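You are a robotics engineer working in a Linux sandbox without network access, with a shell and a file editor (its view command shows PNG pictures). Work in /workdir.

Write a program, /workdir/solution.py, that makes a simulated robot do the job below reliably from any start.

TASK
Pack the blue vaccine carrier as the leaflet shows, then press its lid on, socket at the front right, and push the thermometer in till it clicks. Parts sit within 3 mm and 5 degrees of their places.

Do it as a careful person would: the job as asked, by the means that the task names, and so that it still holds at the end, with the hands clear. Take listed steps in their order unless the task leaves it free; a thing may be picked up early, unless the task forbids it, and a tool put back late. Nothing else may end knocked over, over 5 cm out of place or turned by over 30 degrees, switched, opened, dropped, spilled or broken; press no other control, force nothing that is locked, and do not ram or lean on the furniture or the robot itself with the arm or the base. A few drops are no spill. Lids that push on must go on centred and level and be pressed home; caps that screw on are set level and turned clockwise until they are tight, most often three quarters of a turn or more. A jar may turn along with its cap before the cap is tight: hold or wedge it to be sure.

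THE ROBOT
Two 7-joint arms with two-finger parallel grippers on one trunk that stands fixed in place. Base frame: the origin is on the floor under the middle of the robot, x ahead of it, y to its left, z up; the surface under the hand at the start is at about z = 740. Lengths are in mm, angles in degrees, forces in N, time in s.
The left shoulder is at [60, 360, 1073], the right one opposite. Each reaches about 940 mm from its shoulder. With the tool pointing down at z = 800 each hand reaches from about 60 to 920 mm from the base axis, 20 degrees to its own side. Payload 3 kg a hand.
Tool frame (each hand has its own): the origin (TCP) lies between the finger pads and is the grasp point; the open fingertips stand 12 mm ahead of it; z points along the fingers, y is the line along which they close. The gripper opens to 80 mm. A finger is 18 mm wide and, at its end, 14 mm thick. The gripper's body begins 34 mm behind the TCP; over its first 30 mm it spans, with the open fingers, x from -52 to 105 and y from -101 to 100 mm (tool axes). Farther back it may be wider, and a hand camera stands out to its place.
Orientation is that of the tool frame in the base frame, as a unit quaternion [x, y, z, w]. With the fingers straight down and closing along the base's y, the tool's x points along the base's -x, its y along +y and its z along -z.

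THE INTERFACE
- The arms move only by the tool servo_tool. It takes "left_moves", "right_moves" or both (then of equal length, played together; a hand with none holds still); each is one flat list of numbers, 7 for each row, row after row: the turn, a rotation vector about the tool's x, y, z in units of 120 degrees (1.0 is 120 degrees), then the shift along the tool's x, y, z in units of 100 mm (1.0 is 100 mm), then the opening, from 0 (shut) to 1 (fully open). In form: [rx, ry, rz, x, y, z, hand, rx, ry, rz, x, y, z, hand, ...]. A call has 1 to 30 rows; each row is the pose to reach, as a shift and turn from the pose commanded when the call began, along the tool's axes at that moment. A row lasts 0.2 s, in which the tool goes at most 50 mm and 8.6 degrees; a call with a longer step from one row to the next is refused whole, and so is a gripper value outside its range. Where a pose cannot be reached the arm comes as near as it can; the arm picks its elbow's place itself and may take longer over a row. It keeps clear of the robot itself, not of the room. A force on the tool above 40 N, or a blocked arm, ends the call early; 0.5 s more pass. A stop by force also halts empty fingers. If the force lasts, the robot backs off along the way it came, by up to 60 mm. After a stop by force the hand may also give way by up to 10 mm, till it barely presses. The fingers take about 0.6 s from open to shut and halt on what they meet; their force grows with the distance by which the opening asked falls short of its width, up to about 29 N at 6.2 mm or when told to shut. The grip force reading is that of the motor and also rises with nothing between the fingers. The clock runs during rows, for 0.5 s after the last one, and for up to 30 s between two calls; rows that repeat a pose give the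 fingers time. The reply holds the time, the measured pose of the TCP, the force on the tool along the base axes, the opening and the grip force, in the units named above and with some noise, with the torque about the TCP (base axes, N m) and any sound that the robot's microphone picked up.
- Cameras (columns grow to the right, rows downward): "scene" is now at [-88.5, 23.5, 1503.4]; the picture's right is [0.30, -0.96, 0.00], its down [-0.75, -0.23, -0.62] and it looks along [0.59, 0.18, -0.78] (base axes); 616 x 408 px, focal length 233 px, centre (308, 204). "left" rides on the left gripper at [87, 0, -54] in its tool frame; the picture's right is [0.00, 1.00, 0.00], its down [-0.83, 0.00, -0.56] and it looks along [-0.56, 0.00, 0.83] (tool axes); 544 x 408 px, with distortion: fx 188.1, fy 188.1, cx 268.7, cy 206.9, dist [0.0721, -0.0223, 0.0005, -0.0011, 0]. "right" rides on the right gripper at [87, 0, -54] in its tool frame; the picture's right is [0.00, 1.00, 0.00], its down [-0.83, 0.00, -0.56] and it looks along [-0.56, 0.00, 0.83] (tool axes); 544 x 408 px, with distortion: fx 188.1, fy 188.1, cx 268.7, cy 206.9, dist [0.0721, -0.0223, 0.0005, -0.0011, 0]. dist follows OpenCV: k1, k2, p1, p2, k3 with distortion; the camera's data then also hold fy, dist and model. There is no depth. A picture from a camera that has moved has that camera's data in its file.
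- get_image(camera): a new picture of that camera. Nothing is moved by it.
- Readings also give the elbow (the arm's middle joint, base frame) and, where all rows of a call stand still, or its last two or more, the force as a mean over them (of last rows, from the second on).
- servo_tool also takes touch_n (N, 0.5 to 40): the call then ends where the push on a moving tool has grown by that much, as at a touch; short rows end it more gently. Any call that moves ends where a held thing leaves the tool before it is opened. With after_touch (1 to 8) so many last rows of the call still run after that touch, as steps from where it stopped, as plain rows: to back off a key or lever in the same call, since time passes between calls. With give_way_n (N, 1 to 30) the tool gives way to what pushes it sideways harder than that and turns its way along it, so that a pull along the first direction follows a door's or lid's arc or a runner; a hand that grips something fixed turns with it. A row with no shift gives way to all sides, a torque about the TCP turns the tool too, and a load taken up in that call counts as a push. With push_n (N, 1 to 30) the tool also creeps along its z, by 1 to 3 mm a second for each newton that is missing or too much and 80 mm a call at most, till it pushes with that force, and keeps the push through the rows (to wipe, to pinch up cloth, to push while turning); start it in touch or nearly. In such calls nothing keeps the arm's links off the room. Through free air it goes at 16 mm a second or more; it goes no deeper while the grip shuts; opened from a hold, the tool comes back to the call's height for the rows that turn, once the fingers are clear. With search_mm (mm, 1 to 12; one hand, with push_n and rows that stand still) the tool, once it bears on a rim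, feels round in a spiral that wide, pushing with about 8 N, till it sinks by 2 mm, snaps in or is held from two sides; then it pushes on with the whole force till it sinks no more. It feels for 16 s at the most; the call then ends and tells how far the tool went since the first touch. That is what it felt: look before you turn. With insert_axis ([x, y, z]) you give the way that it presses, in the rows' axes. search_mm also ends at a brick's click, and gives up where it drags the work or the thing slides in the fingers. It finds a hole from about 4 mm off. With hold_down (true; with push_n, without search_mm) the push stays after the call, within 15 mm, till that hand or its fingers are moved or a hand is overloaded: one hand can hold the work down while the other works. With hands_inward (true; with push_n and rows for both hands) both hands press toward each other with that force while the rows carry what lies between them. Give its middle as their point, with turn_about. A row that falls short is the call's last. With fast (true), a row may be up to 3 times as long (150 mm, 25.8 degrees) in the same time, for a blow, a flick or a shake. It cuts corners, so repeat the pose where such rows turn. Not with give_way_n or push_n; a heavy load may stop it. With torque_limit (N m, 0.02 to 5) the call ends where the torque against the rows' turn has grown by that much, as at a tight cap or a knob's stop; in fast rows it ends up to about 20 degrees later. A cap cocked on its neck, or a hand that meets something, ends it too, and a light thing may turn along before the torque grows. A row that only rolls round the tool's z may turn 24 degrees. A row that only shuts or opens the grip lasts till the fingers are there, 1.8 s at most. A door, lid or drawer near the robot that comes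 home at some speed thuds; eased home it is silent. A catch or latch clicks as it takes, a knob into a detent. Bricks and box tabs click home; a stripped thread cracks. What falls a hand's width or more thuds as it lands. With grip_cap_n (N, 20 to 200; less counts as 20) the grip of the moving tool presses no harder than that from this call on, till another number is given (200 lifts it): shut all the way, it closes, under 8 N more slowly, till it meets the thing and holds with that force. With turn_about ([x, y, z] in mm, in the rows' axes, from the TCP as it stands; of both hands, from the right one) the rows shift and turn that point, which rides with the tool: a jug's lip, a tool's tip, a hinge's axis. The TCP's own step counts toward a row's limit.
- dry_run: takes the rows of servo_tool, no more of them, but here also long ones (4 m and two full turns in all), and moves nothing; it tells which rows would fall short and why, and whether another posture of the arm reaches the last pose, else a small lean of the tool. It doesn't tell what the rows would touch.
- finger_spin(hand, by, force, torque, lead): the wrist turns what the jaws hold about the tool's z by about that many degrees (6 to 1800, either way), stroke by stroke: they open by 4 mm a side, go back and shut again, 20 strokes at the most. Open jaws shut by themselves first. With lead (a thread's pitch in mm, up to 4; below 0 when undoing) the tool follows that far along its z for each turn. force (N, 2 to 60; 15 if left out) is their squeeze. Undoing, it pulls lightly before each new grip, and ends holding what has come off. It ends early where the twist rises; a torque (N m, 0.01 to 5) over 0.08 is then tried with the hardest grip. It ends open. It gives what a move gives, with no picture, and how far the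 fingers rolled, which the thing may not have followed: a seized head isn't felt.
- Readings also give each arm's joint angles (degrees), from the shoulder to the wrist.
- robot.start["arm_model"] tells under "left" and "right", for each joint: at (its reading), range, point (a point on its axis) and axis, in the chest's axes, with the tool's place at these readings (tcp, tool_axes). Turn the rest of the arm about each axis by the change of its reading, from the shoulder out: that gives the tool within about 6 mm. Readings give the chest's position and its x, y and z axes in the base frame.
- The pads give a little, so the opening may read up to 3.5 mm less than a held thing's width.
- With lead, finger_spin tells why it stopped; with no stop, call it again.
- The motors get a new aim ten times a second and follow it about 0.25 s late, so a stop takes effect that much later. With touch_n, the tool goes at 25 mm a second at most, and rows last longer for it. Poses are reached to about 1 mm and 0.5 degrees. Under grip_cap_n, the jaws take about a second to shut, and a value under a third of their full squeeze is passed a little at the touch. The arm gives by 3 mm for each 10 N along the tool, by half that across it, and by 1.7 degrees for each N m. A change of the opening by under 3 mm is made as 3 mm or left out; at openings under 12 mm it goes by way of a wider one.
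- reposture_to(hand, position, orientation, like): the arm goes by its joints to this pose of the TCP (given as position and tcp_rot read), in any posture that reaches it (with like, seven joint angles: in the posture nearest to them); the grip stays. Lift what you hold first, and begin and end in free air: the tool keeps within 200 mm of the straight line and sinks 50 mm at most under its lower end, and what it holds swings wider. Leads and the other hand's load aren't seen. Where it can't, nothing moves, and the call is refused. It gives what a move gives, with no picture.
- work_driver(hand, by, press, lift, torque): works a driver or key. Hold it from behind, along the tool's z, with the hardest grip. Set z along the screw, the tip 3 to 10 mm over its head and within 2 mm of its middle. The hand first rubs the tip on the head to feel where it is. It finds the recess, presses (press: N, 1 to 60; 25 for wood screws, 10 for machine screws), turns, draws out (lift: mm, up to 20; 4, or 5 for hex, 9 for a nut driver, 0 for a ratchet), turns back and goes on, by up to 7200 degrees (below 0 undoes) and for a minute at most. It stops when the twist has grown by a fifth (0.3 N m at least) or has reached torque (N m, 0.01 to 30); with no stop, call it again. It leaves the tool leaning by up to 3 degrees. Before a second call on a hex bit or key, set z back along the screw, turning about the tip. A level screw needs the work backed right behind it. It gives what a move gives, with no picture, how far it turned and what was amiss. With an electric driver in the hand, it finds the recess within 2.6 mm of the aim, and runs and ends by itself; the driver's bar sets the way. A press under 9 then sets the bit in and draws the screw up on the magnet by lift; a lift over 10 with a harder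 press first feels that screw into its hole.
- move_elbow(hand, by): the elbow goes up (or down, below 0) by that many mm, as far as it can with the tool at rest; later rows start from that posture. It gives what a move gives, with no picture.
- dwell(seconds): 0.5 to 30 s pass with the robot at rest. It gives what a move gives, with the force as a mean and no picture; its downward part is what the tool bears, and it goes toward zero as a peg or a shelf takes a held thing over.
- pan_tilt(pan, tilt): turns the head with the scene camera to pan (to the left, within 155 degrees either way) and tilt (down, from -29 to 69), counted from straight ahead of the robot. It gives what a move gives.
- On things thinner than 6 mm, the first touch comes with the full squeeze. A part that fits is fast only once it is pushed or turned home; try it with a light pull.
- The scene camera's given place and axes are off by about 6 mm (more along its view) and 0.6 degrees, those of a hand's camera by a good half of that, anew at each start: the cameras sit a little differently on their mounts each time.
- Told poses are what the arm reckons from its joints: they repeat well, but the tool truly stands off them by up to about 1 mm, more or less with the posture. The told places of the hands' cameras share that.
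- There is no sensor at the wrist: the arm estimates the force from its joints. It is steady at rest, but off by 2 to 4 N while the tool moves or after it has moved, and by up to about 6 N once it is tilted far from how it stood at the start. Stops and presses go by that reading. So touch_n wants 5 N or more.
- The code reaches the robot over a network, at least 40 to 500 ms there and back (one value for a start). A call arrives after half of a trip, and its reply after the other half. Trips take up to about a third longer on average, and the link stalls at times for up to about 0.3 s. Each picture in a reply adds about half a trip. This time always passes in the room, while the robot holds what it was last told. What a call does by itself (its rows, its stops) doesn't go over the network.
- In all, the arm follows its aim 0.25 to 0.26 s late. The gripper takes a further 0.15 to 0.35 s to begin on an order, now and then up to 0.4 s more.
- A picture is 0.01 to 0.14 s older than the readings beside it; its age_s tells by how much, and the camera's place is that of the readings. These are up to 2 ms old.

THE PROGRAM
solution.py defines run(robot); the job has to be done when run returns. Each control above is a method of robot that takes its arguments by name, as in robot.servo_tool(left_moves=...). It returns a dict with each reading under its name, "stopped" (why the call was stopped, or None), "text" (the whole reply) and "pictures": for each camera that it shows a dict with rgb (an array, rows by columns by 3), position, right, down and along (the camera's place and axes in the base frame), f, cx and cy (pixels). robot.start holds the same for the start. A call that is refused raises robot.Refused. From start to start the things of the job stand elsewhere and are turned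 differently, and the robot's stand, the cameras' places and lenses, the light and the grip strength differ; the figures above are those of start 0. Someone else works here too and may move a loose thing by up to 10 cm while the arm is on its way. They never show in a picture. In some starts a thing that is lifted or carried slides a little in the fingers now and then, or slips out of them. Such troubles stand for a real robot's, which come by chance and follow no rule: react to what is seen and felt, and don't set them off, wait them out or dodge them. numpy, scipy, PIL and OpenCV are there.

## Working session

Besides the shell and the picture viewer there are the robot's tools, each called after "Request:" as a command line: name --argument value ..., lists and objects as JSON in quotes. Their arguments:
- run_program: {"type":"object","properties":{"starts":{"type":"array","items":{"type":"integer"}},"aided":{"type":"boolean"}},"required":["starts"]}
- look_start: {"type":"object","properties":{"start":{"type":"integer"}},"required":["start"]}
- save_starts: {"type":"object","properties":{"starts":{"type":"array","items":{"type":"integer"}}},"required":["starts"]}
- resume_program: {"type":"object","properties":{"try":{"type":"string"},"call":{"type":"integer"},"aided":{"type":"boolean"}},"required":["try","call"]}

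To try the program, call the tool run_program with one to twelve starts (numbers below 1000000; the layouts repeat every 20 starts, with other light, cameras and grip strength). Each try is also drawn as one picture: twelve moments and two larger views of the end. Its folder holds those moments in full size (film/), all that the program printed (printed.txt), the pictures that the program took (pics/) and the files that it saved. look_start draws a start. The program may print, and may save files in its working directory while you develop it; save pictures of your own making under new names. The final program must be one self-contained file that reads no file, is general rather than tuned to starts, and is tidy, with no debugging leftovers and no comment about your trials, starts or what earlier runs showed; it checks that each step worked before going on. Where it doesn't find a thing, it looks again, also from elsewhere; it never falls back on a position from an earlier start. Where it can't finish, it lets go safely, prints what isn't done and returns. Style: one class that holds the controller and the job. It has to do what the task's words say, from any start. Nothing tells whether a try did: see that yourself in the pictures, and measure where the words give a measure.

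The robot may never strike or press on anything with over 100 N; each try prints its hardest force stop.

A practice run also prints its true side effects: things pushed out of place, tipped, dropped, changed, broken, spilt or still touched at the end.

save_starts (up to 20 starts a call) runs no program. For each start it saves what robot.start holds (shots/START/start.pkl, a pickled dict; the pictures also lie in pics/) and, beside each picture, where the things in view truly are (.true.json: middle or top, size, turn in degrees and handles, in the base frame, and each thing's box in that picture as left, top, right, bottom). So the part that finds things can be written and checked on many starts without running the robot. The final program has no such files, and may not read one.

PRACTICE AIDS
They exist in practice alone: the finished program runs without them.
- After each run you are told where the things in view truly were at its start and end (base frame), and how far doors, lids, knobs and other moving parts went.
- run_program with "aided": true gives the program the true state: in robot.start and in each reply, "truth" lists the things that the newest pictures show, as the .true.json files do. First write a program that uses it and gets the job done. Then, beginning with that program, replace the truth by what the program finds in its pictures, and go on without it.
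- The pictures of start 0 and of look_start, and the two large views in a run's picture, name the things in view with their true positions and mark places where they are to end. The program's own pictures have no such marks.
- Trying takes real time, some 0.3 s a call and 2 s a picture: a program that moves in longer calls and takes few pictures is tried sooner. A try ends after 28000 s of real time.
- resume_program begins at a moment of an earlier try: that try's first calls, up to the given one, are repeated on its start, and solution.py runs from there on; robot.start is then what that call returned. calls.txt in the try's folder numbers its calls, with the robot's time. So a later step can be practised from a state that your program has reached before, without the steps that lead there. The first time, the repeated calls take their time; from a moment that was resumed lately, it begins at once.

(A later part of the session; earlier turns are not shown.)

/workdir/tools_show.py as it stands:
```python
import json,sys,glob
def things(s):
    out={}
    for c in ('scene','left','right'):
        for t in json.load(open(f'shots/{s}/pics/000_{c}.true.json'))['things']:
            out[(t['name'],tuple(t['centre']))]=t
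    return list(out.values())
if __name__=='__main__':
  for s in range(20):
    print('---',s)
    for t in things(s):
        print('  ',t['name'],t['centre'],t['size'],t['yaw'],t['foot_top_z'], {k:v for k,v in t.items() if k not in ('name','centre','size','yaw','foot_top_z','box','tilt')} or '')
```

```bash
cd /workdir; cat > t1.py <<'E'
from tools_show import things
import numpy as np, pickle
for s in range(20):
    T=things(s)
    g=lambda n:[t for t in T if t['name']==n]
    f=lambda n:' '.join('(%d,%d,%d)'%(t['centre'][0],t['centre'][1],t['yaw']) for t in g(n))
    print(s,'car',f('insulated carrier'),'lid',f('carrier lid'),'packs',f('ice pack'),'rack',f('vial rack'),'foam',f('foam pad'),'th',f('dial thermometer'),g('dial thermometer')[0]['tilt'],g('dial thermometer')[0]['foot_top_z'],'leaf',f('vaccine carrier leaflet'), len(g('vaccine vial')), 'z',g('insulated carrier')[0]['foot_top_z'], [ (t['name'],t['tilt']) for t in T if t['tilt']>0])
for s in range(20):
    d=pickle.load(open(f'shots/{s}/start.pkl','rb'))
    print(s,d['left_position'],d['right_position'],d['chest position'],d['head pan, tilt'],d['pictures']['scene']['f'],d['pictures']['left']['f'],d['pictures']['right']['f'],d['pictures']['left']['dist'][:2], (d['pictures']['left']['position']-d['left_position']).round(1))
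E
python3 t1.py
```

```text
0 car (468,102,-86) lid (508,454,-79) packs (336,459,-79) (364,322,-79) (465,294,11) (591,319,11) rack (376,-109,-87) foam (534,-135,-87) th (576,-259,-166) 1 [743.0, 774.0] leaf (882,12,-74) 4 z [740.0, 877.0] [('dial thermometer', 1)]
1 car (509,146,-92) lid (497,468,-95) packs (334,521,-95) (322,381,-95) (411,326,-5) (539,315,-5) rack (363,-55,-90) foam (520,-90,-90) th (543,-245,-90) 0 [746.0, 775.0] leaf (829,253,-71) 4 z [740.0, 877.0] []
2 car (588,131,-89) lid (586,477,-94) packs (413,539,-77) (413,386,-94) (504,333,-4) (631,325,-4) rack (463,-55,-90) foam (634,-79,89) th (643,-245,-90) 0 [746.0, 775.0] leaf (972,195,-81) 4 z [740.0, 877.0] []
3 car (691,187,-87) lid (663,545,-92) packs (498,590,-92) (493,450,-92) (585,399,-2) (713,394,-2) rack (513,-5,-90) foam (670,-40,-90) th (693,-195,-90) 0 [746.0, 775.0] leaf (1023,256,-95) 4 z [740.0, 877.0] []
4 car (492,212,-103) lid (509,565,-92) packs (344,610,-92) (339,470,-92) (431,419,-2) (559,414,-2) rack (359,0,-90) foam (527,-23,2) th (539,-190,-90) 0 [746.0, 775.0] leaf (841,270,-77) 4 z [740.0, 877.0] []
5 car (619,57,-90) lid (593,403,-84) packs (423,425,-84) (437,286,-84) (540,239,-179) (663,261,6) rack (482,-162,-85) foam (642,-183,-85) th (678,-335,-85) 0 [746.0, 775.0] leaf  4 z [740.0, 877.0] []
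6 car (499,83,-89) lid (505,426,-95) packs (342,479,-95) (330,340,-95) (420,284,-5) (547,273,-5) rack (378,-113,-94) foam (532,-160,-94) th (569,-286,117) 41 [726.0, 790.0] leaf (865,215,-94) 4 z [740.0, 877.0] [('dial thermometer', 41)]
7 car (632,190,-90) lid (640,566,-87) packs (471,595,-87) (479,455,-87) (576,413,3) (703,420,3) rack (521,-29,176) foam (683,-44,-87) th (673,-173,15) 41 [726.0, 790.0] leaf  4 z [740.0, 877.0] [('dial thermometer', 41)]
8 car (461,48,-85) lid (505,388,-89) packs (337,425,-89) (339,285,-89) (433,238,1) (561,240,1) rack (367,-150,-94) foam (521,-197,-94) th (532,-354,-94) 0 [746.0, 775.0] leaf  4 z [740.0, 877.0] []
9 car (607,219,-89) lid (655,565,-86) packs (486,591,-86) (485,440,107) (593,411,4) (721,420,4) rack (550,-7,-96) foam (703,-58,-96) th (684,-195,-94) 41 [726.0, 790.0] leaf  4 z [740.0, 877.0] [('dial thermometer', 41)]
10 car (601,161,-90) lid (618,478,-88) packs (449,510,-88) (455,370,-88) (551,326,2) (679,331,2) rack (457,-54,-84) foam (625,-108,8) th (656,-224,-84) 0 [746.0, 775.0] leaf  4 z [740.0, 877.0] []
11 car (484,140,-90) lid (468,488,-105) packs (327,569,81) (281,434,-105) (359,363,-15) (482,330,-15) rack (313,-55,-90) foam (470,-90,-90) th (502,-212,-90) 41 [729.0, 787.0] leaf (783,182,-100) 4 z [740.0, 877.0] [('dial thermometer', 41)]
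12 car (591,60,-90) lid (547,411,-81) packs (376,422,-81) (398,284,-81) (499,252,9) (625,272,9) rack (400,-157,97) foam (568,-191,-90) th (590,-346,-90) 0 [746.0, 775.0] leaf (903,111,-108) 4 z [740.0, 877.0] []
13 car (466,134,-93) lid (516,471,-92) packs (351,516,-92) (346,376,-92) (438,325,-2) (566,321,-2) rack (369,-101,-94) foam (523,-147,-94) th (534,-304,-94) 0 [746.0, 775.0] leaf (880,35,-96) 4 z [740.0, 877.0] []
14 car (518,128,-108) lid (495,473,-91) packs (329,515,-91) (326,375,-91) (420,325,-1) (547,323,-1) rack (415,-142,11) foam (561,-151,-84) th (600,-303,-84) 0 [746.0, 775.0] leaf (858,137,-76) 4 z [740.0, 877.0] []
15 car (486,217,-86) lid (459,572,-84) packs (298,615,122) (303,454,-84) (401,416,6) (529,429,6) rack (331,-9,-84) foam (490,-28,-84) th (556,-187,62) 41 [729.0, 787.0] leaf (832,230,-76) 4 z [740.0, 877.0] [('dial thermometer', 41)]
16 car (599,215,-89) lid (587,531,-90) packs (419,569,-90) (420,429,-90) (514,382,0) (642,382,0) rack (477,-20,-84) foam (636,-37,-84) th (676,-188,-84) 0 [746.0, 775.0] leaf  4 z [740.0, 877.0] []
17 car (509,249,-85) lid (564,584,-99) packs (404,668,71) (384,509,-99) (470,447,-9) (596,428,-9) rack (410,13,-95) foam (572,3,-86) th (606,-150,-86) 0 [746.0, 775.0] leaf  4 z [740.0, 877.0] []
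18 car (448,271,-83) lid (489,604,-87) packs (320,633,-87) (328,494,-87) (411,445,-6) (552,458,3) rack (364,50,-87) foam (523,23,-87) th (528,-117,179) 41 [729.0, 787.0] leaf  4 z [740.0, 877.0] [('dial thermometer', 41)]
19 car (463,168,-98) lid (442,501,-95) packs (279,553,-95) (267,414,-95) (357,358,-5) (485,348,-5) rack (313,-55,-90) foam (470,-90,-90) th (493,-245,-90) 0 [746.0, 775.0] leaf (806,75,-73) 4 z [740.0, 877.0] []
0 [574.8, 160.6, 1042.1] [582.1, -311.8, 1114.3] [0.0, 0.0, 1073.0] [17.3, 51.6] 233.0 188.1 188.1 [ 0.0721 -0.0223] [-86.8   0.   53.5]
1 [510.1, 253.9, 1048.2] [519.1, -244.2, 1101.6] [-0.0, 0.0, 1073.1] [14.7, 52.4] 243.7 188.1 188.1 [ 0.0721 -0.0223] [-87.1  -0.1  53.4]
2 [585.1, 251.4, 1036.7] [521.8, -167.7, 1074.9] [0.1, -0.0, 1073.0] [22.3, 56.4] 265.3 188.1 188.1 [ 0.0721 -0.0223] [-86.7  -0.2  53.3]
3 [649.7, 235.7, 1046.2] [569.7, -167.2, 1066.6] [0.0, 0.0, 1073.2] [15.4, 46.9] 271.5 188.1 188.1 [ 0.0721 -0.0223] [-86.5  -0.2  53.3]
4 [541.3, 261.2, 1124.3] [630.8, -122.7, 1033.6] [-0.0, 0.0, 1073.0] [23.5, 53.1] 286.6 188.1 188.1 [ 0.0721 -0.0223] [-86.5  -0.2  53.5]
5 [501.2, 160.8, 1042.0] [532.1, -318.4, 1137.7] [-0.0, -0.0, 1073.0] [9.2, 48.7] 250.7 188.1 188.1 [ 0.0721 -0.0223] [-86.4  -0.2  53.6]
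6 [665.3, 122.5, 1039.0] [548.1, -366.8, 1033.7] [-0.0, -0.0, 1072.9] [12.2, 52.2] 270.9 188.1 188.1 [ 0.0721 -0.0223] [-86.8  -0.2  53.6]
7 [558.2, 330.2, 1038.1] [554.3, -226.5, 1138.1] [-0.2, 0.1, 1073.0] [17.2, 48.3] 232.2 188.1 188.1 [ 0.0721 -0.0223] [-86.8  -0.2  53.7]
8 [406.5, 57.5, 1090.3] [507.1, -372.2, 1122.6] [-0.1, -0.0, 1072.9] [3.4, 52.8] 244.3 188.1 188.1 [ 0.0721 -0.0223] [-86.5  -0.5  53.7]
9 [542.3, 254.0, 1088.7] [522.2, -222.4, 1060.7] [0.0, -0.1, 1073.0] [18.6, 47.4] 255.4 188.1 188.1 [ 0.0721 -0.0223] [-86.5   0.   53.2]
10 [466.0, 229.5, 1098.2] [606.0, -297.0, 1123.0] [-0.1, 0.0, 1073.0] [16.1, 50.5] 282.9 188.1 188.1 [ 0.0721 -0.0223] [-86.8   0.1  53.5]
11 [483.7, 298.7, 1044.7] [519.6, -198.1, 1070.6] [-0.2, 0.0, 1073.0] [21.0, 56.0] 261.7 188.1 188.1 [ 0.0721 -0.0223] [-86.8  -0.4  53.7]
12 [665.1, 141.0, 1131.0] [555.8, -380.4, 1120.5] [-0.1, -0.2, 1073.0] [10.4, 51.2] 298.5 188.1 188.1 [ 0.0721 -0.0223] [-86.6   0.1  53.5]
13 [644.5, 180.6, 1069.4] [496.6, -284.2, 1072.3] [-0.0, 0.0, 1073.0] [9.8, 52.9] 237.0 188.1 188.1 [ 0.0721 -0.0223] [-86.9  -0.1  53.7]
14 [603.3, 173.9, 1030.5] [568.6, -375.0, 1107.8] [0.1, 0.0, 1073.0] [11.4, 51.7] 258.3 188.1 188.1 [ 0.0721 -0.0223] [-86.7  -0.3  53.5]
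15 [541.3, 263.3, 1124.3] [656.9, -183.9, 1059.1] [-0.2, 0.1, 1073.0] [19.4, 53.1] 240.5 188.1 188.1 [ 0.0721 -0.0223] [-87.7  -0.3  52.9]
16 [529.9, 244.3, 1133.9] [675.1, -171.4, 1088.4] [0.0, 0.0, 1073.1] [18.5, 47.9] 297.9 188.1 188.1 [ 0.0721 -0.0223] [-86.5  -0.1  53.7]
17 [462.7, 315.0, 1042.3] [507.2, -110.9, 1095.5] [-0.0, 0.0, 1073.0] [18.4, 49.6] 278.6 188.1 188.1 [ 0.0721 -0.0223] [-86.6  -0.4  53.8]
18 [546.4, 401.2, 1063.6] [552.4, -64.8, 1126.3] [0.1, -0.0, 1073.1] [23.7, 53.6] 261.5 188.1 188.1 [ 0.0721 -0.0223] [-86.7  -0.3  53.5]
19 [521.7, 251.5, 1089.9] [576.9, -190.2, 1055.6] [-0.2, 0.0, 1073.0] [16.9, 54.1] 239.7 188.1 188.1 [ 0.0721 -0.0223] [-86.4  -0.3  53.6]
```

```bash
cd /workdir; cat > dev.py <<'E'
import numpy as np, pickle
from scipy.spatial.transform import Rotation as Rot
CAM=np.array([87.,0,-54])
CAMR=np.array([[0,1,0],[-0.8269,0,-0.5624],[-0.5624,0,0.8269]]).T
def down(yaw=0,pitch=0,roll=0):
    return (Rot.from_euler('z',yaw,degrees=True)*Rot.from_euler('y',-pitch,degrees=True)*Rot.from_euler('x',roll,degrees=True)*Rot.from_quat([0,1,0,0])).as_matrix()
class Dev:
    def __init__(s,robot):
        s.r=robot; s.last=robot.start; s.n=0
        s.cmd={h:(np.array(robot.start[h+'_position']),Rot.from_quat(robot.start[h+'_tcp_rot']).as_matrix()) for h in('left','right')}
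        s.g={h:robot.start[h+'_gripper_width']/80 for h in ('left','right')}
        s.truth=robot.start.get('truth')
    def meas(s,h): return np.array(s.last[h+'_position']),Rot.from_quat(s.last[h+'_tcp_rot']).as_matrix()
    def move(s,h,p=None,R=None,g=None,step=40,hold=0,verbose=False,**kw):
        p0,R0=s.cmd[h]
        p=p0 if p is None else np.array(p,float); R=R0 if R is None else R
        if g is not None: s.g[h]=min(1,max(0,g))
        rv=Rot.from_matrix(R0.T@R).as_rotvec(degrees=True); d=R0.T@(p-p0)
        n=max(1,int(np.ceil(np.linalg.norm(d)/step)),int(np.ceil(np.linalg.norm(rv)/8)))
        if n+hold>30:
            s.move(h,(p+p0)/2,R0@Rot.from_rotvec(rv/2,degrees=True).as_matrix(),step=step,**kw)
            return s.move(h,p,R,step=step,hold=hold,**kw)
        rows=[]
        for i in list(range(1,n+1))+[n]*hold: rows+=list(rv*i/n/120)+list(d*i/n/100)+[s.g[h]]
        s.last=s.r.servo_tool(**{h+'_moves':[float(x) for x in rows]},**kw)
        s.cmd[h]=(p,R)
        pm,Rm=s.meas(h)
        if s.last['stopped']: s.cmd[h]=(pm,Rm)
        print(h,'to',p.round(1),'err',(pm-p).round(1),Rot.from_matrix(Rm@R.T).as_rotvec(degrees=True).round(2),'F',s.last[h+'_force'],'w',s.last[h+'_gripper_width'],'stop',s.last['stopped'],'pics',list(s.last.get('pictures',{})),'t',s.last['clock'])
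        if verbose: print(s.last['text'])
        return s.last
    def cam_at(s,h,c,R,**kw): return s.move(h,np.array(c)-R@CAM,R,**kw)
    def pic(s,h,name):
        r=s.r.get_image(camera=h); p=dict(r['pictures'][h])
        p['tcp']=s.meas(h) if h!='scene' else None; p['truth']=r.get('truth')
        pickle.dump(p,open(name+'.pkl','wb')); return r
    def thing(s,n): return [t for t in s.truth if t['name']==n]
E
cat > solution.py <<'E'
import sys; sys.path.insert(0,'/workdir')
from dev import *
def run(robot):
    d=Dev(robot); print(type(d.truth)); print(d.truth)
    T=d.truth if isinstance(d.truth,list) else d.truth['things']
    d.truth=T
    L=d.thing('vaccine carrier leaflet')[0]; c=np.array(L['centre']); a=L['yaw']+90
    f=np.array([np.cos(np.radians(a)),np.sin(np.radians(a)),0]); l=np.array([-f[1],f[0],0])
    d.move('left',[500,400,1100],verbose=True)
    R=down(a,25)
    k=0
    for df,dl,z in [(-260,0,1050),(-130,-110,1030),(-130,0,1030),(-130,110,1030),(-170,110,980),(-170,0,980),(-170,-110,980)]:
        d.cam_at('right',c*[1,1,0]+f*df+l*dl+[0,0,z],R)
        r=d.pic('right',f'leaf{k}'); k+=1
    print(r['text']); print(r.keys())
E
```

```text
(no output)
```

Request:
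run_program --starts '[0]' --aided true

```text
start 0: the program ran to its end; ended at 19 s after 15 calls; force stops 0; side effects: none; picture: runs/002_start0/film.png
truly, at the start (base frame, mm): insulated carrier middle [468.0, 102.0, 808.0], turned -86.0 degrees; ice pack middle [336.0, 459.0, 787.0], turned -79.0 degrees; ice pack middle [364.0, 322.0, 787.0], turned -79.0 degrees; ice pack middle [465.0, 294.0, 787.0], turned 11.0 degrees; ice pack middle [591.0, 319.0, 787.0], turned 11.0 degrees; vial rack middle [376.0, -109.0, 785.0], turned -87.0 degrees; vaccine vial middle [494.0, -247.0, 771.0], turned 42.0 degrees; vaccine vial middle [501.0, -313.0, 771.0], turned 142.0 degrees; vaccine vial middle [410.0, -270.0, 771.0], turned 69.0 degrees; vaccine vial middle [409.0, -319.0, 771.0], turned 59.0 degrees; foam pad middle [534.0, -135.0, 760.0], turned -87.0 degrees; carrier lid middle [508.0, 454.0, 776.0], turned -79.0 degrees; dial thermometer middle [576.0, -259.0, 759.0], turned -166.0 degrees; vaccine carrier leaflet middle [882.0, 12.0, 873.0], turned -74.0 degrees; ice pack tray middle [471.0, 410.0, 746.0], turned -79.0 degrees; vial tray middle [475.0, -188.0, 750.0], turned -87.0 degrees
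truly, at the end (base frame, mm): insulated carrier middle [468.0, 102.0, 808.0], turned -86.0 degrees; ice pack middle [336.0, 459.0, 787.0], turned -79.0 degrees; ice pack middle [364.0, 322.0, 787.0], turned -79.0 degrees; ice pack middle [465.0, 294.0, 787.0], turned 11.0 degrees; ice pack middle [591.0, 319.0, 787.0], turned 11.0 degrees; vial rack middle [376.0, -109.0, 785.0], turned -87.0 degrees; vaccine vial middle [494.0, -247.0, 771.0], turned 42.0 degrees; vaccine vial middle [501.0, -313.0, 771.0], turned 142.0 degrees; vaccine vial middle [410.0, -270.0, 771.0], turned 69.0 degrees; vaccine vial middle [409.0, -319.0, 771.0], turned 59.0 degrees; foam pad middle [534.0, -135.0, 760.0], turned -87.0 degrees; carrier lid middle [508.0, 454.0, 776.0], turned -79.0 degrees; dial thermometer middle [576.0, -259.0, 759.0], turned -166.0 degrees; vaccine carrier leaflet middle [882.0, 12.0, 873.0], turned -74.0 degrees; ice pack tray middle [471.0, 410.0, 746.0], turned -79.0 degrees
': -79.0, 'tilt': 0, 'foot_top_z': [744.0, 808.0]}, {'name': 'dial thermometer', 'centre': [576.0, -259.0, 759.0], 'size': [46.0, 46.0, 29.0], 'yaw': -166.0, 'tilt': 1, 'foot_top_z': [743.0, 774.0]}, {'name': 'vaccine carrier leaflet', 'centre': [882.0, 12.0, 873.0], 'size': [420.0, 193.0, 265.0], 'yaw': -74.0, 'tilt': 0, 'foot_top_z': [740.0, 1005.0]}, {'name': 'ice pack tray', 'centre': [471.0, 410.0, 746.0], 'size': [300.0, 320.0, 13.0], 'yaw': -79.0, 'tilt': 0, 'foot_top_z': [740.0, 753.0]}, {'name': 'vial tray', 'centre': [475.0, -188.0, 750.0], 'size': [300.0, 320.0, 21.0], 'yaw': -87.0, 'tilt': 0, 'foot_top_z': [740.0, 761.0]}]
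left to [ 500.  400. 1100.] err [-0.8  0.3  0. ] [-0.23  0.    0.  ] F [1.0, -0.2, -0.9] w 80.0 stop None pics [] t 2.0
clock: 2.0
left_position: [499.2, 400.3, 1100.0]
left_tcp_rot: [0.001, 1.0, -0.002, 0.0]
left_force: [1.0, -0.2, -0.9]
left_moment: [0.17, -0.02, -0.06]
left_gripper_width: 80.0
left_gripper_force: 0.0
left_joint angles: [1.8, -19.9, -6.5, 135.3, -2.3, 64.4, -3.5]
left_elbow: [30.2, 370.1, 1398.1]
right_position: [582.3, -312.0, 1114.2]
right_tcp_rot: [0.001, 1.0, 0.0, -0.001]
right_force: [0.7, 0.7, 0.9]
right_moment: [-0.08, 0.17, 0.1]
right_gripper_width: 80.0
right_gripper_force: 0.0
right_joint angles: [2.8, -5.7, 2.4, 118.7, 0.2, 67.1, 5.2]
right_elbow: [111.0, -353.9, 1396.0]
left joints allow a turn about the tool's z of: [250.0, -130.0]
chest position: [0.1, -0.1, 1073.0]
chest axes: [[1.0, 0.0001, -0.0001], [-0.0001, 1.0, 0.0001], [0.0001, -0.0001, 1.0]]
head pan, tilt: [17.3, 51.6]
right to [ 729.8  -31.6 1037.8] err [ 0.6 -1.1  0.8] [0.2  0.07 0.06] F [-0.1, 2.5, -0.3] w 80.0 stop None pics [] t 5.2
right to [ 885.1 -101.5 1017.8] err [-0.2  0.9  0.5] [0.2  0.07 0.06] F [2.0, 0.8, -0.8] w 80.0 stop None pics [] t 8.0
right to [ 854.8    4.2 1017.8] err [-0.7  0.5  0.7] [-0.02  0.04  0.01] F [1.0, 1.7, -1.0] w 80.0 stop None pics [] t 9.9
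right to [ 824.4  109.9 1017.8] err [ 18.9 -71.4  -0. ] [-0.02  0.04  0.01] F [2.4, 1.9, -1.4] w 80.0 stop None pics [] t 12.0
right to [786.   98.9 967.8] err [ 18.9 -70.5  -0.6] [-0.02  0.04  0.01] F [0.1, 1.6, -0.3] w 80.0 stop None pics [] t 14.5
right to [816.3  -6.8 967.8] err [ 18.3 -70.2   0.7] [ 0.    0.04 -0.1 ] F [0.8, 2.7, -0.9] w 80.0 stop None pics [] t 16.8
right to [ 846.6 -112.6  967.8] err [ 18.9 -70.7   0.6] [ 0.11  0.06 -0.08] F [1.1, 2.3, -0.2] w 80.0 stop None pics [] t 18.5
taken
dict_keys(['stopped', 'text', 'taken', 'truth', 'pictures'])
```

```bash
cd /workdir; ls runs/002_start0 runs/002_start0/*/; cat runs/002_start0/calls.txt | head; cat > mont.py <<'E'
import sys,cv2,numpy as np,pickle
# usage: mont.py out cols scale rot files...
out,cols,sc,rot=sys.argv[1],int(sys.argv[2]),float(sys.argv[3]),int(sys.argv[4])
ims=[]
for f in sys.argv[5:]:
    im=pickle.load(open(f,'rb'))['rgb'][:,:,::-1] if f.endswith('.pkl') else cv2.imread(f)
    if rot: im=im[::-1,::-1]
    im=cv2.resize(np.ascontiguousarray(im),None,fx=sc,fy=sc,interpolation=cv2.INTER_CUBIC if sc>=1 else cv2.INTER_AREA)
    cv2.putText(im,f.split('/')[-1],(5,15),0,0.5,(0,255,255),1)
    ims.append(im)
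h=max(i.shape[0] for i in ims);w=max(i.shape[1] for i in ims)
W=np.zeros((h*((len(ims)+cols-1)//cols),w*cols,3),np.uint8)
for k,i in enumerate(ims): W[h*(k//cols):h*(k//cols)+i.shape[0],w*(k%cols):w*(k%cols)+i.shape[1]]=i
cv2.imwrite(out,W)
E
python3 mont.py pics/m.png 2 1.7 1 runs/002_start0/leaf{0,1,2,5}.pkl
```

```text
runs/002_start0:
calls.txt
film
film.png
leaf0.pkl
leaf1.pkl
leaf2.pkl
leaf3.pkl
leaf4.pkl
leaf5.pkl
leaf6.pkl
pics
printed.txt
solution.py

runs/002_start0/film/:
00_0s.png
01_0s.png
02_5s.png
03_5s.png
04_5s.png
05_12s.png
06_12s.png
07_19s.png
08_19s.png
09_19s.png
10_19s.png
11_19s.png

runs/002_start0/pics/:
000_left.json
000_left.png
000_right.json
000_right.png
000_scene.json
000_scene.png
004_right.json
004_right.png
006_right.json
006_right.png
008_right.json
008_right.png
011_right.json
011_right.png
013_right.json
013_right.png
015_right.json
015_right.png
018_right.json
018_right.png
1 2.0 s servo_tool
2 5.2 s servo_tool
3 5.4 s get_image
4 8.0 s servo_tool
5 8.1 s get_image
6 9.9 s servo_tool
7 10.0 s get_image
8 12.0 s servo_tool
9 12.2 s get_image
10 14.5 s servo_tool
```

View /workdir/pics/m.png

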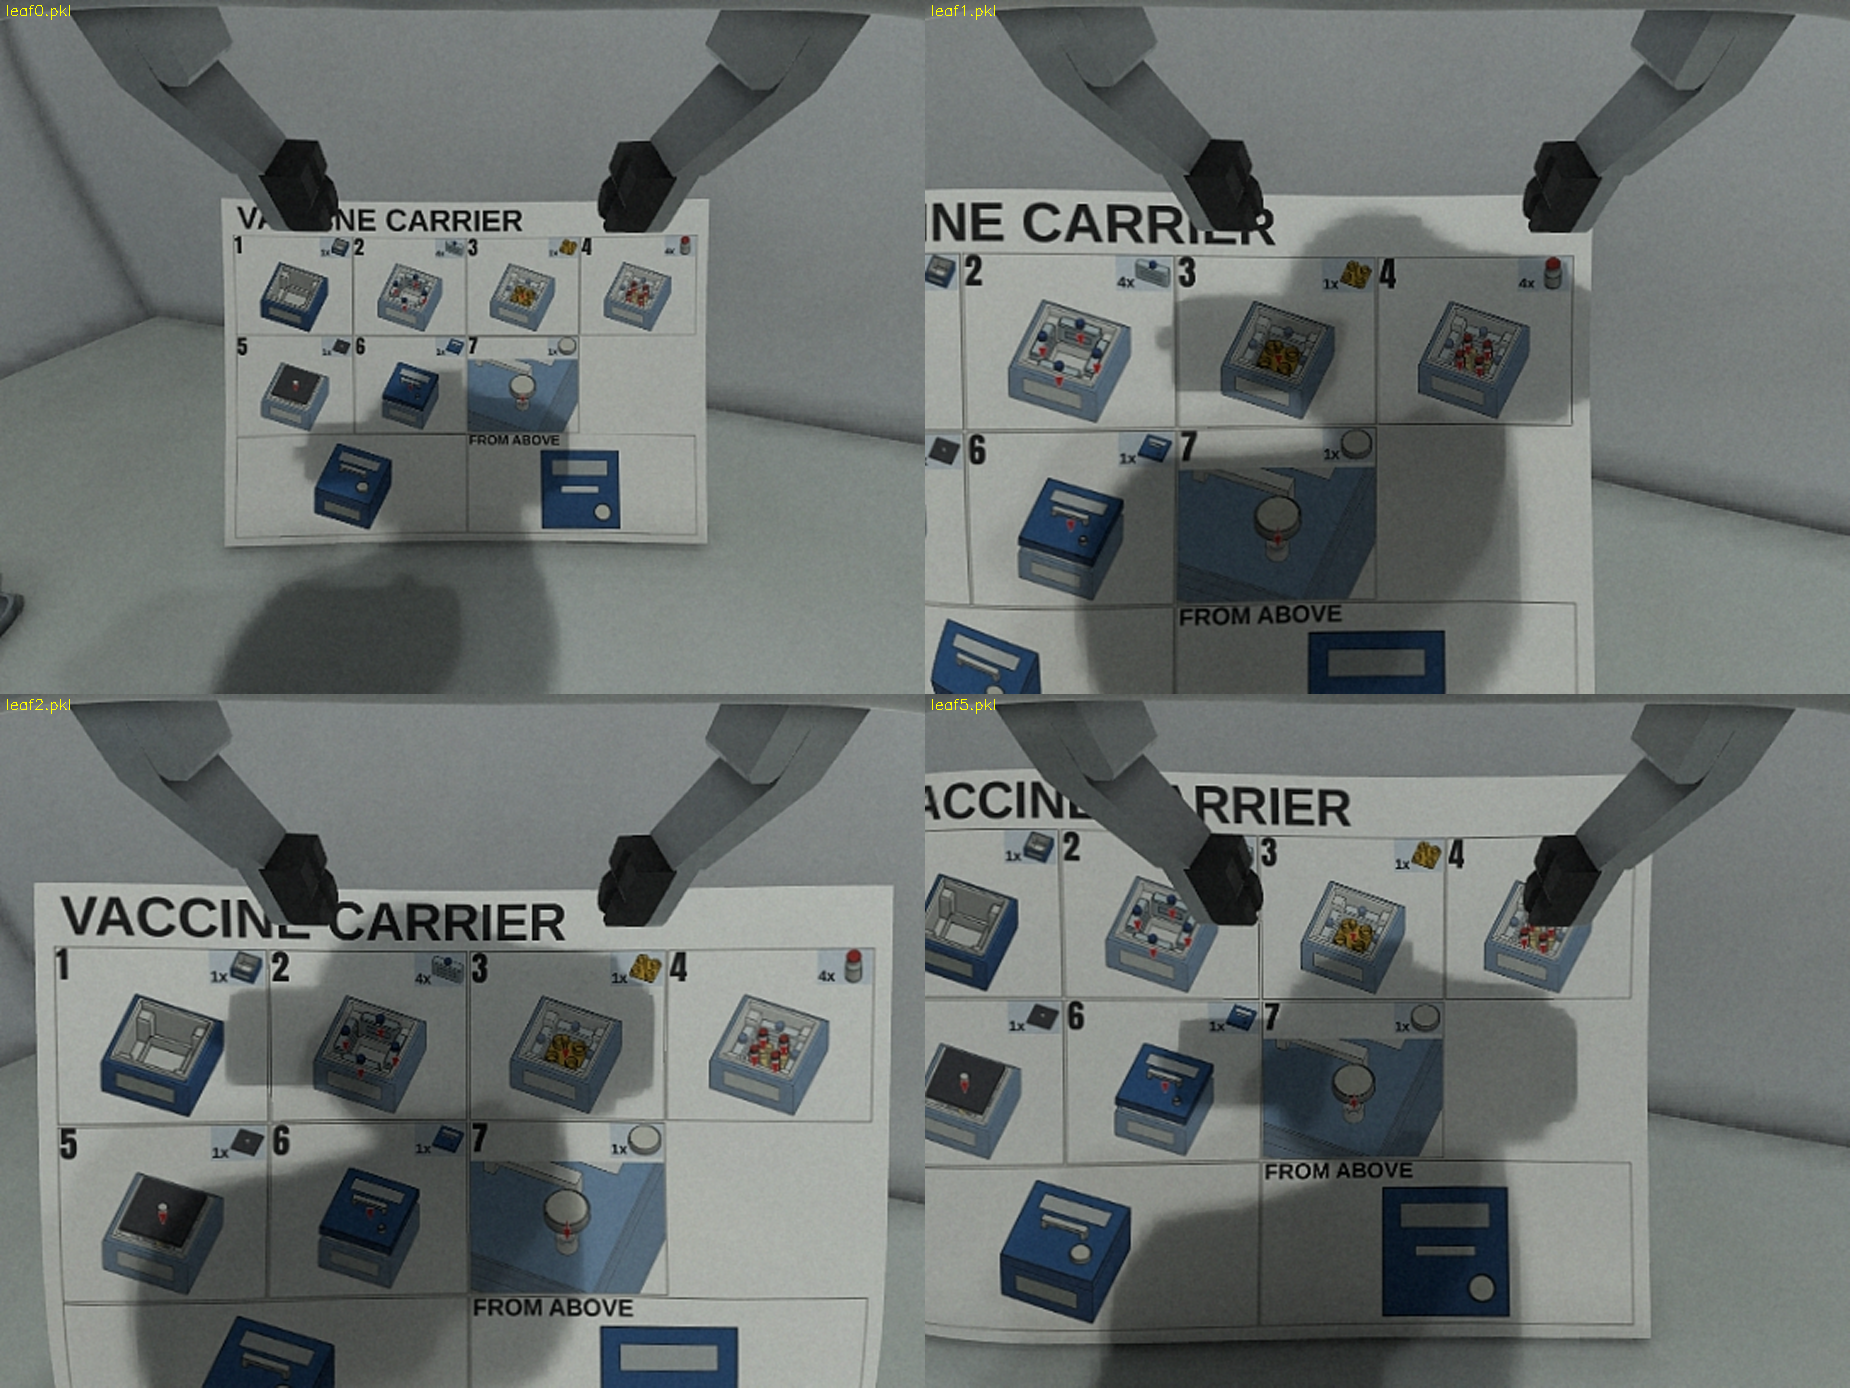

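```bash
cd /workdir; python3 - <<'E'
s=open('dev.py').read()
s=s.replace("if s.last['stopped']: s.cmd[h]=(pm,Rm)","if s.last['stopped'] or np.linalg.norm(pm-p)>4: s.cmd[h]=(pm,Rm)")
open('dev.py','w').write(s)
E
cat > solution.py <<'E'
import sys; sys.path.insert(0,'/workdir')
from dev import *
def look(d,h,name,target,dist,yaw,elev):
    # optical axis through target; elev = degrees from vertical
    R=down(yaw,elev-34.2)
    ax=R@CAMR[:,2]
    d.cam_at(h,np.array(target)-ax*dist,R)
    d.pic(h,name)
def run(robot):
    d=Dev(robot)
    C=d.thing('insulated carrier')[0]; c=np.array(C['centre']); a=C['yaw']+90
    d.move('right',[500,-400,1100])
    top=c*[1,1,0]+[0,0,877]
    look(d,'left','car0',top,200,a,0)
    look(d,'left','car1',top,130,a,0)
    look(d,'left','car2',top-[0,0,30],190,a,34)
    look(d,'left','car3',top-[0,0,30],190,a-45,25)
    look(d,'left','car4',top-[0,0,30],190,a-90,34)
    d.move('left',[450,300,1050],down(0))
    L=d.thing('carrier lid')[0]; c=np.array(L['centre']); a=L['yaw']+90
    look(d,'left','lid0',c*[1,1,0]+[-30,-30,790],260,a,0)
    look(d,'left','lid1',c*[1,1,0]+[0,0,790],170,a,0)
    look(d,'left','lid2',c*[1,1,0]+[0,0,790],200,a,40)
    P=d.thing('ice pack'); 
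    c=np.array(P[1]['centre'])
    look(d,'left','pack0',c*[1,1,0]+[0,0,830],130,a,10)
    look(d,'left','pack1',c*[1,1,0]+[0,0,800],170,a,45)
    c=np.array(P[3]['centre'])
    look(d,'left','pack2',c*[1,1,0]+[0,0,810],170,a,45)
    d.move('left',[450,400,1100],down(0))
    V=d.thing('vial tray')[0]; c=np.array(V['centre']); a=V['yaw']+90
    look(d,'right','tray0',c,260,a,0)
    look(d,'right','tray1',c,260,a,34)
    c=np.array(d.thing('vial rack')[0]['centre'])
    look(d,'right','rack0',c,160,a,10)
    look(d,'right','rack1',c,170,a+45,45)
    c=np.array(d.thing('dial thermometer')[0]['centre'])
    d.move('right',c+[-50,0,200],down(0))
    look(d,'right','th0',c,130,a,10)
    look(d,'right','th1',c,150,a+45,55)
    c=np.array(d.thing('foam pad')[0]['centre'])
    look(d,'right','foam1',c,170,a,45)
E
```

```text
(no output)
```

Request:
run_program --starts '[1,6]' --aided true

```text
start 1: the program ran to its end; ended at 42 s after 40 calls; force stops 0; side effects: none; picture: runs/003_start1/film.png
truly, at the start (base frame, mm): insulated carrier middle [509.0, 146.0, 808.0], turned -92.0 degrees; ice pack middle [334.0, 521.0, 787.0], turned -95.0 degrees; ice pack middle [322.0, 381.0, 787.0], turned -95.0 degrees; ice pack middle [411.0, 326.0, 787.0], turned -5.0 degrees; ice pack middle [539.0, 315.0, 787.0], turned -5.0 degrees; vial rack middle [363.0, -55.0, 785.0], turned -90.0 degrees; vaccine vial middle [328.0, -170.0, 771.0], turned -166.0 degrees; vaccine vial middle [479.0, -239.0, 771.0], turned 62.0 degrees; vaccine vial middle [340.0, -225.0, 771.0], turned 58.0 degrees; vaccine vial middle [602.0, -237.0, 771.0], turned -54.0 degrees; foam pad middle [520.0, -90.0, 760.0], turned -90.0 degrees; carrier lid middle [497.0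, 468.0, 776.0], turned -95.0 degrees; dial thermometer middle [543.0, -245.0, 760.0], turned -90.0 degrees; ice pack tray middle [449.0, 436.0, 746.0], turned -95.0 degrees; vial tray middle [458.0, -140.0, 750.0], turned -90.0 degrees; vaccine carrier leaflet middle [829.0, 253.0, 873.0], turned -71.0 degrees
truly, at the end (base frame, mm): insulated carrier middle [509.0, 146.0, 808.0], turned -92.0 degrees; ice pack middle [411.0, 326.0, 787.0], turned -5.0 degrees; ice pack middle [539.0, 315.0, 787.0], turned -5.0 degrees; vial rack middle [363.0, -55.0, 785.0], turned -90.0 degrees; vaccine vial middle [328.0, -170.0, 771.0], turned -166.0 degrees; vaccine vial middle [479.0, -239.0, 771.0], turned 62.0 degrees; vaccine vial middle [340.0, -225.0, 771.0], turned 58.0 degrees; vaccine vial middle [602.0, -237.0, 771.0], turned -54.0 degrees; foam pad middle [520.0, -90.0, 760.0], turned -90.0 degrees; carrier lid middle [497.0, 468.0, 776.0], turned -95.0 degrees; dial thermometer middle [543.0, -245.0, 760.0], turned -90.0 degrees; vial tray middle [458.0, -140.0, 750.0], turned -90.0 degrees; ice pack tray middle [449.0, 436.0, 746.0], turned -95.0 degrees
  0.3] [ 0.08 -0.01 -0.06] F [1.2, -1.4, 2.4] w 80.0 stop None pics [] t 2.9
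left to [550.5 144.5 913.4] err [-0.4 -0.5 -0.2] [-0.02  0.13 -0.03] F [0.8, -0.3, -0.2] w 80.0 stop None pics [] t 4.0
left to [489.5 146.7 950.2] err [ 0.1  0.4 -0.6] [-0.23 -0.08  0.17] F [2.0, -2.0, -0.6] w 80.0 stop None pics [] t 5.6
left to [506.9 148.3 952. ] err [ 0.   0.3 -0.1] [-0.07 -0.16 -0.07] F [-0.3, -0.9, -0.2] w 80.0 stop None pics [] t 7.5
left to [509.7 165.5 950.2] err [-0.5 -0.1 -0.3] [-0.12 -0.08 -0.11] F [-1.0, -2.0, 1.1] w 80.0 stop None pics [] t 9.4
left to [ 450.  300. 1050.] err [-0.1  0.  -0.5] [ 0.23 -0.23  0.23] F [0.1, -2.6, 0.1] w 80.0 stop None pics [] t 12.5
left to [508.4 434.4 956.4] err [-0.1  0.2 -0.1] [-0.27  0.29 -0.19] F [0.0, -0.1, 0.2] w 80.0 stop None pics [] t 14.0
left to [538.4 464.4 866.4] err [0.3 0.2 0.6] [-0.16  0.28 -0.23] F [-0.4, -1.8, 1.0] w 80.0 stop None pics [] t 15.3
left to [460.5 471.2 898.2] err [0.2 0.1 0.1] [-0.1  -0.16 -0.05] F [1.8, -3.0, -0.4] w 80.0 stop None pics [] t 17.1
left to [356.5 378.  873.1] err [-0.2  0.4 -0. ] [ 0.29 -0.06 -0.22] F [-0.3, -0.7, 1.1] w 80.0 stop None pics [] t 18.6
left to [297.4 383.2 883.4] err [20.8 -1.7 -3.8] [ 1.12 12.13 -0.04] F [-0.6, -0.8, -0.5] w 80.0 stop None pics [] t 21.3
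left to [514.4 317.2 893.4] err [ 0.3  0.3 -0.5] [0.03 0.46 0.05] F [-1.1, -1.6, 0.7] w 80.0 stop None pics [] t 23.2
left to [ 450.  400. 1100.] err [-0.1 -0.4 -0.3] [-0.11 -0.23 -0.34] F [-0.5, -1.9, -0.5] w 80.0 stop None pics [] t 25.1
right to [ 499.5 -140.   916.4] err [-0.3  0.4  0.5] [ 0.   -0.12  0.  ] F [2.1, -2.1, 0.7] w 80.0 stop None pics [] t 27.2
right to [ 399.3 -140.   911.2] err [-0.3  0.1  0.3] [ 0.11  0.03 -0.23] F [1.2, -1.1, -0.1] w 80.0 stop None pics [] t 28.9
right to [392.4 -55.  857.6] err [-0.5 -0.2  0.4] [-0.14  0.04 -0.09] F [1.0, -0.8, -0.6] w 80.0 stop None pics [] t 30.4
right to [345.6 -72.4 868.4] err [-0.3  0.6  0.7] [-0.   -0.   -0.01] F [-0.4, -0.8, -0.5] w 80.0 stop None pics [] t 32.8
right to [ 493. -245.  960.] err [-0.4  1.1 -0.2] [-0.23  0.11  0.11] F [0.0, -0.9, -0.8] w 80.0 stop None pics [] t 35.6
right to [ 577.6 -245.   803.1] err [ 0.1  0.7 -1.2] [-0.02  0.15 -0.11] F [1.5, -1.4, -1.3] w 80.0 stop None pics [] t 37.3
right to [ 527.2 -260.8  826.4] err [-0.2  0.9 -0. ] [-0.04 -0.06  0.3 ] F [0.2, -0.1, -0.8] w 80.0 stop None pics [] t 39.6
right to [495.3 -90.  843.4] err [0.1 0.6 0.6] [-0.33  0.02 -0.15] F [0.7, 0.2, 0.1] w 80.0 stop None pics [] t 41.4

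start 6: the program ran to its end; ended at 45 s after 40 calls; force stops 0; side effects: none; picture: runs/003_start6/film.png
truly, at the start (base frame, mm): insulated carrier middle [499.0, 83.0, 808.0], turned -89.0 degrees; ice pack middle [342.0, 479.0, 787.0], turned -95.0 degrees; ice pack middle [330.0, 340.0, 787.0], turned -95.0 degrees; ice pack middle [420.0, 284.0, 787.0], turned -5.0 degrees; ice pack middle [547.0, 273.0, 787.0], turned -5.0 degrees; vial rack middle [378.0, -113.0, 785.0], turned -94.0 degrees; vaccine vial middle [414.0, -226.0, 771.0], turned -94.0 degrees; vaccine vial middle [496.0, -308.0, 771.0], turned -175.0 degrees; vaccine vial middle [373.0, -187.0, 771.0], turned -111.0 degrees; vaccine vial middle [386.0, -271.0, 771.0], turned -137.0 degrees; foam pad middle [532.0, -160.0, 760.0], turned -94.0 degrees; carrier lid middle [505.0, 426.0, 776.0], turned -95.0 degrees; dial thermometer middle [569.0, -286.0, 758.0], turned 117.0 degrees; vaccine carrier leaflet middle [865.0, 215.0, 873.0], turned -94.0 degrees; vial tray middle [466.0, -205.0, 750.0], turned -94.0 degrees
truly, at the end (base frame, mm): insulated carrier middle [499.0, 83.0, 808.0], turned -89.0 degrees; ice pack middle [342.0, 479.0, 787.0], turned -95.0 degrees; ice pack middle [420.0, 284.0, 787.0], turned -5.0 degrees; ice pack middle [547.0, 273.0, 787.0], turned -5.0 degrees; vial rack middle [378.0, -113.0, 785.0], turned -94.0 degrees; vaccine vial middle [414.0, -226.0, 771.0], turned -94.0 degrees; vaccine vial middle [496.0, -308.0, 771.0], turned -175.0 degrees; vaccine vial middle [373.0, -187.0, 771.0], turned -111.0 degrees; vaccine vial middle [386.0, -271.0, 771.0], turned -137.0 degrees; foam pad middle [532.0, -160.0, 760.0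], turned -94.0 degrees; carrier lid middle [505.0, 426.0, 776.0], turned -95.0 degrees; dial thermometer middle [569.0, -286.0, 758.0], turned 117.0 degrees; vial tray middle [466.0, -205.0, 750.0], turned -94.0 degrees; ice pack tray middle [457.0, 394.0, 746.0], turned -95.0 degrees
.1] [-0.2  -0.12 -0.1 ] F [1.8, 0.5, -2.3] w 80.0 stop None pics [] t 2.7
left to [540.5  83.7 913.4] err [-0.7  0.1 -0.1] [-0.2  -0.01 -0.1 ] F [1.7, 1.8, -0.9] w 80.0 stop None pics [] t 3.8
left to [479.5  82.7 950.2] err [-0.2 -0.6 -0.2] [-0.34 -0.2  -0.31] F [0.3, 1.7, -2.9] w 80.0 stop None pics [] t 5.5
left to [496.8  85.2 952. ] err [0.1 0.3 0.2] [-0.29 -0.04 -0.31] F [1.1, 2.4, -2.3] w 80.0 stop None pics [] t 7.4
left to [498.7 102.5 950.2] err [ 0.6 -0.1  0.5] [ 0.04 -0.08 -0.03] F [0.2, 1.1, -1.5] w 80.0 stop None pics [] t 9.2
left to [ 450.  300. 1050.] err [0.5 0.3 0.1] [-0.23 -0.23  0.11] F [-0.4, 0.3, -0.7] w 80.0 stop None pics [] t 12.3
left to [516.4 392.4 956.4] err [0.1 0.4 0.4] [-0.2   0.14  0.03] F [1.3, 0.0, -1.4] w 80.0 stop None pics [] t 13.9
left to [546.4 422.4 866.4] err [-0.3  0.7 -0. ] [-0.18  0.03  0.14] F [2.4, 0.9, -1.9] w 80.0 stop None pics [] t 15.2
left to [468.5 429.2 898.2] err [-0.4  0.2 -0.1] [ 0.02 -0.05 -0.05] F [-0.2, 0.2, -1.3] w 80.0 stop None pics [] t 17.1
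left to [364.5 337.  873.1] err [-0.5  0.3 -0. ] [ 0.11 -0.06  0.05] F [0.5, 1.0, -1.7] w 80.0 stop None pics [] t 18.6
left to [305.4 342.2 883.4] err [17.2 -0.9 -3.5] [ 0.79  9.73 -0.05] F [0.5, 0.8, -1.8] w 80.0 stop None pics [] t 22.6
left to [522.4 275.2 893.4] err [ 0.4 -0.2 -0.9] [ 0.27  0.45 -0.04] F [0.8, 1.1, -1.5] w 80.0 stop None pics [] t 24.7
left to [ 450.  400. 1100.] err [ 1.  -0.6  0.7] [ 0.    0.11 -0.11] F [-0.3, 1.4, -1.8] w 80.0 stop None pics [] t 26.8
right to [ 507.4 -207.9  916.4] err [ 0.3 -0.6  0.2] [ 0.06 -0.09 -0.1 ] F [-1.7, -1.0, -1.5] w 80.0 stop None pics [] t 29.5
right to [ 407.5 -200.9  911.2] err [ 1.1  0.5 -0.3] [-0.01  0.03 -0.13] F [-1.5, -0.8, -2.2] w 80.0 stop None pics [] t 31.9
right to [ 407.3 -115.   857.6] err [-0.3 -0.1 -0.1] [-0.08  0.06 -0.2 ] F [-0.1, -0.7, -2.5] w 80.0 stop None pics [] t 34.1
right to [ 359.4 -129.2  868.4] err [-0.3  0.4  0.2] [-0.05  0.13  0.02] F [0.7, 0.5, -0.7] w 80.0 stop None pics [] t 36.4
right to [ 519. -286.  958.] err [ 0.   1.1 -0.2] [0.11 0.   0.34] F [-0.7, 0.5, -1.6] w 80.0 stop None pics [] t 39.2
right to [ 603.5 -288.4  801.1] err [-0.1  1.4  0.8] [ 0.12 -0.17  0.22] F [-0.1, -0.1, -2.2] w 80.0 stop None pics [] t 40.8
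right to [ 552.1 -300.7  824.4] err [ 0.1  0.8 -0.7] [-0.04 -0.01  0.07] F [0.8, 0.3, -0.8] w 80.0 stop None pics [] t 43.3
right to [ 507.4 -158.3  843.4] err [ 0.2  1.2 -0.2] [-0.21 -0.21  0.07] F [1.4, -0.9, -1.2] w 80.0 stop None pics [] t 45.2
```

```bash
cd /workdir; python3 mont.py pics/m.png 2 1.7 1 runs/003_start1/car{0,1,2,3}.pkl; python3 mont.py pics/m2.png 2 1.7 1 runs/003_start1/{lid0,lid2,pack0,pack1}.pkl;  python3 mont.py pics/m3.png 2 1.7 1 runs/003_start1/{tray0,rack0,rack1,th1}.pkl
```

```text
(no output)
```

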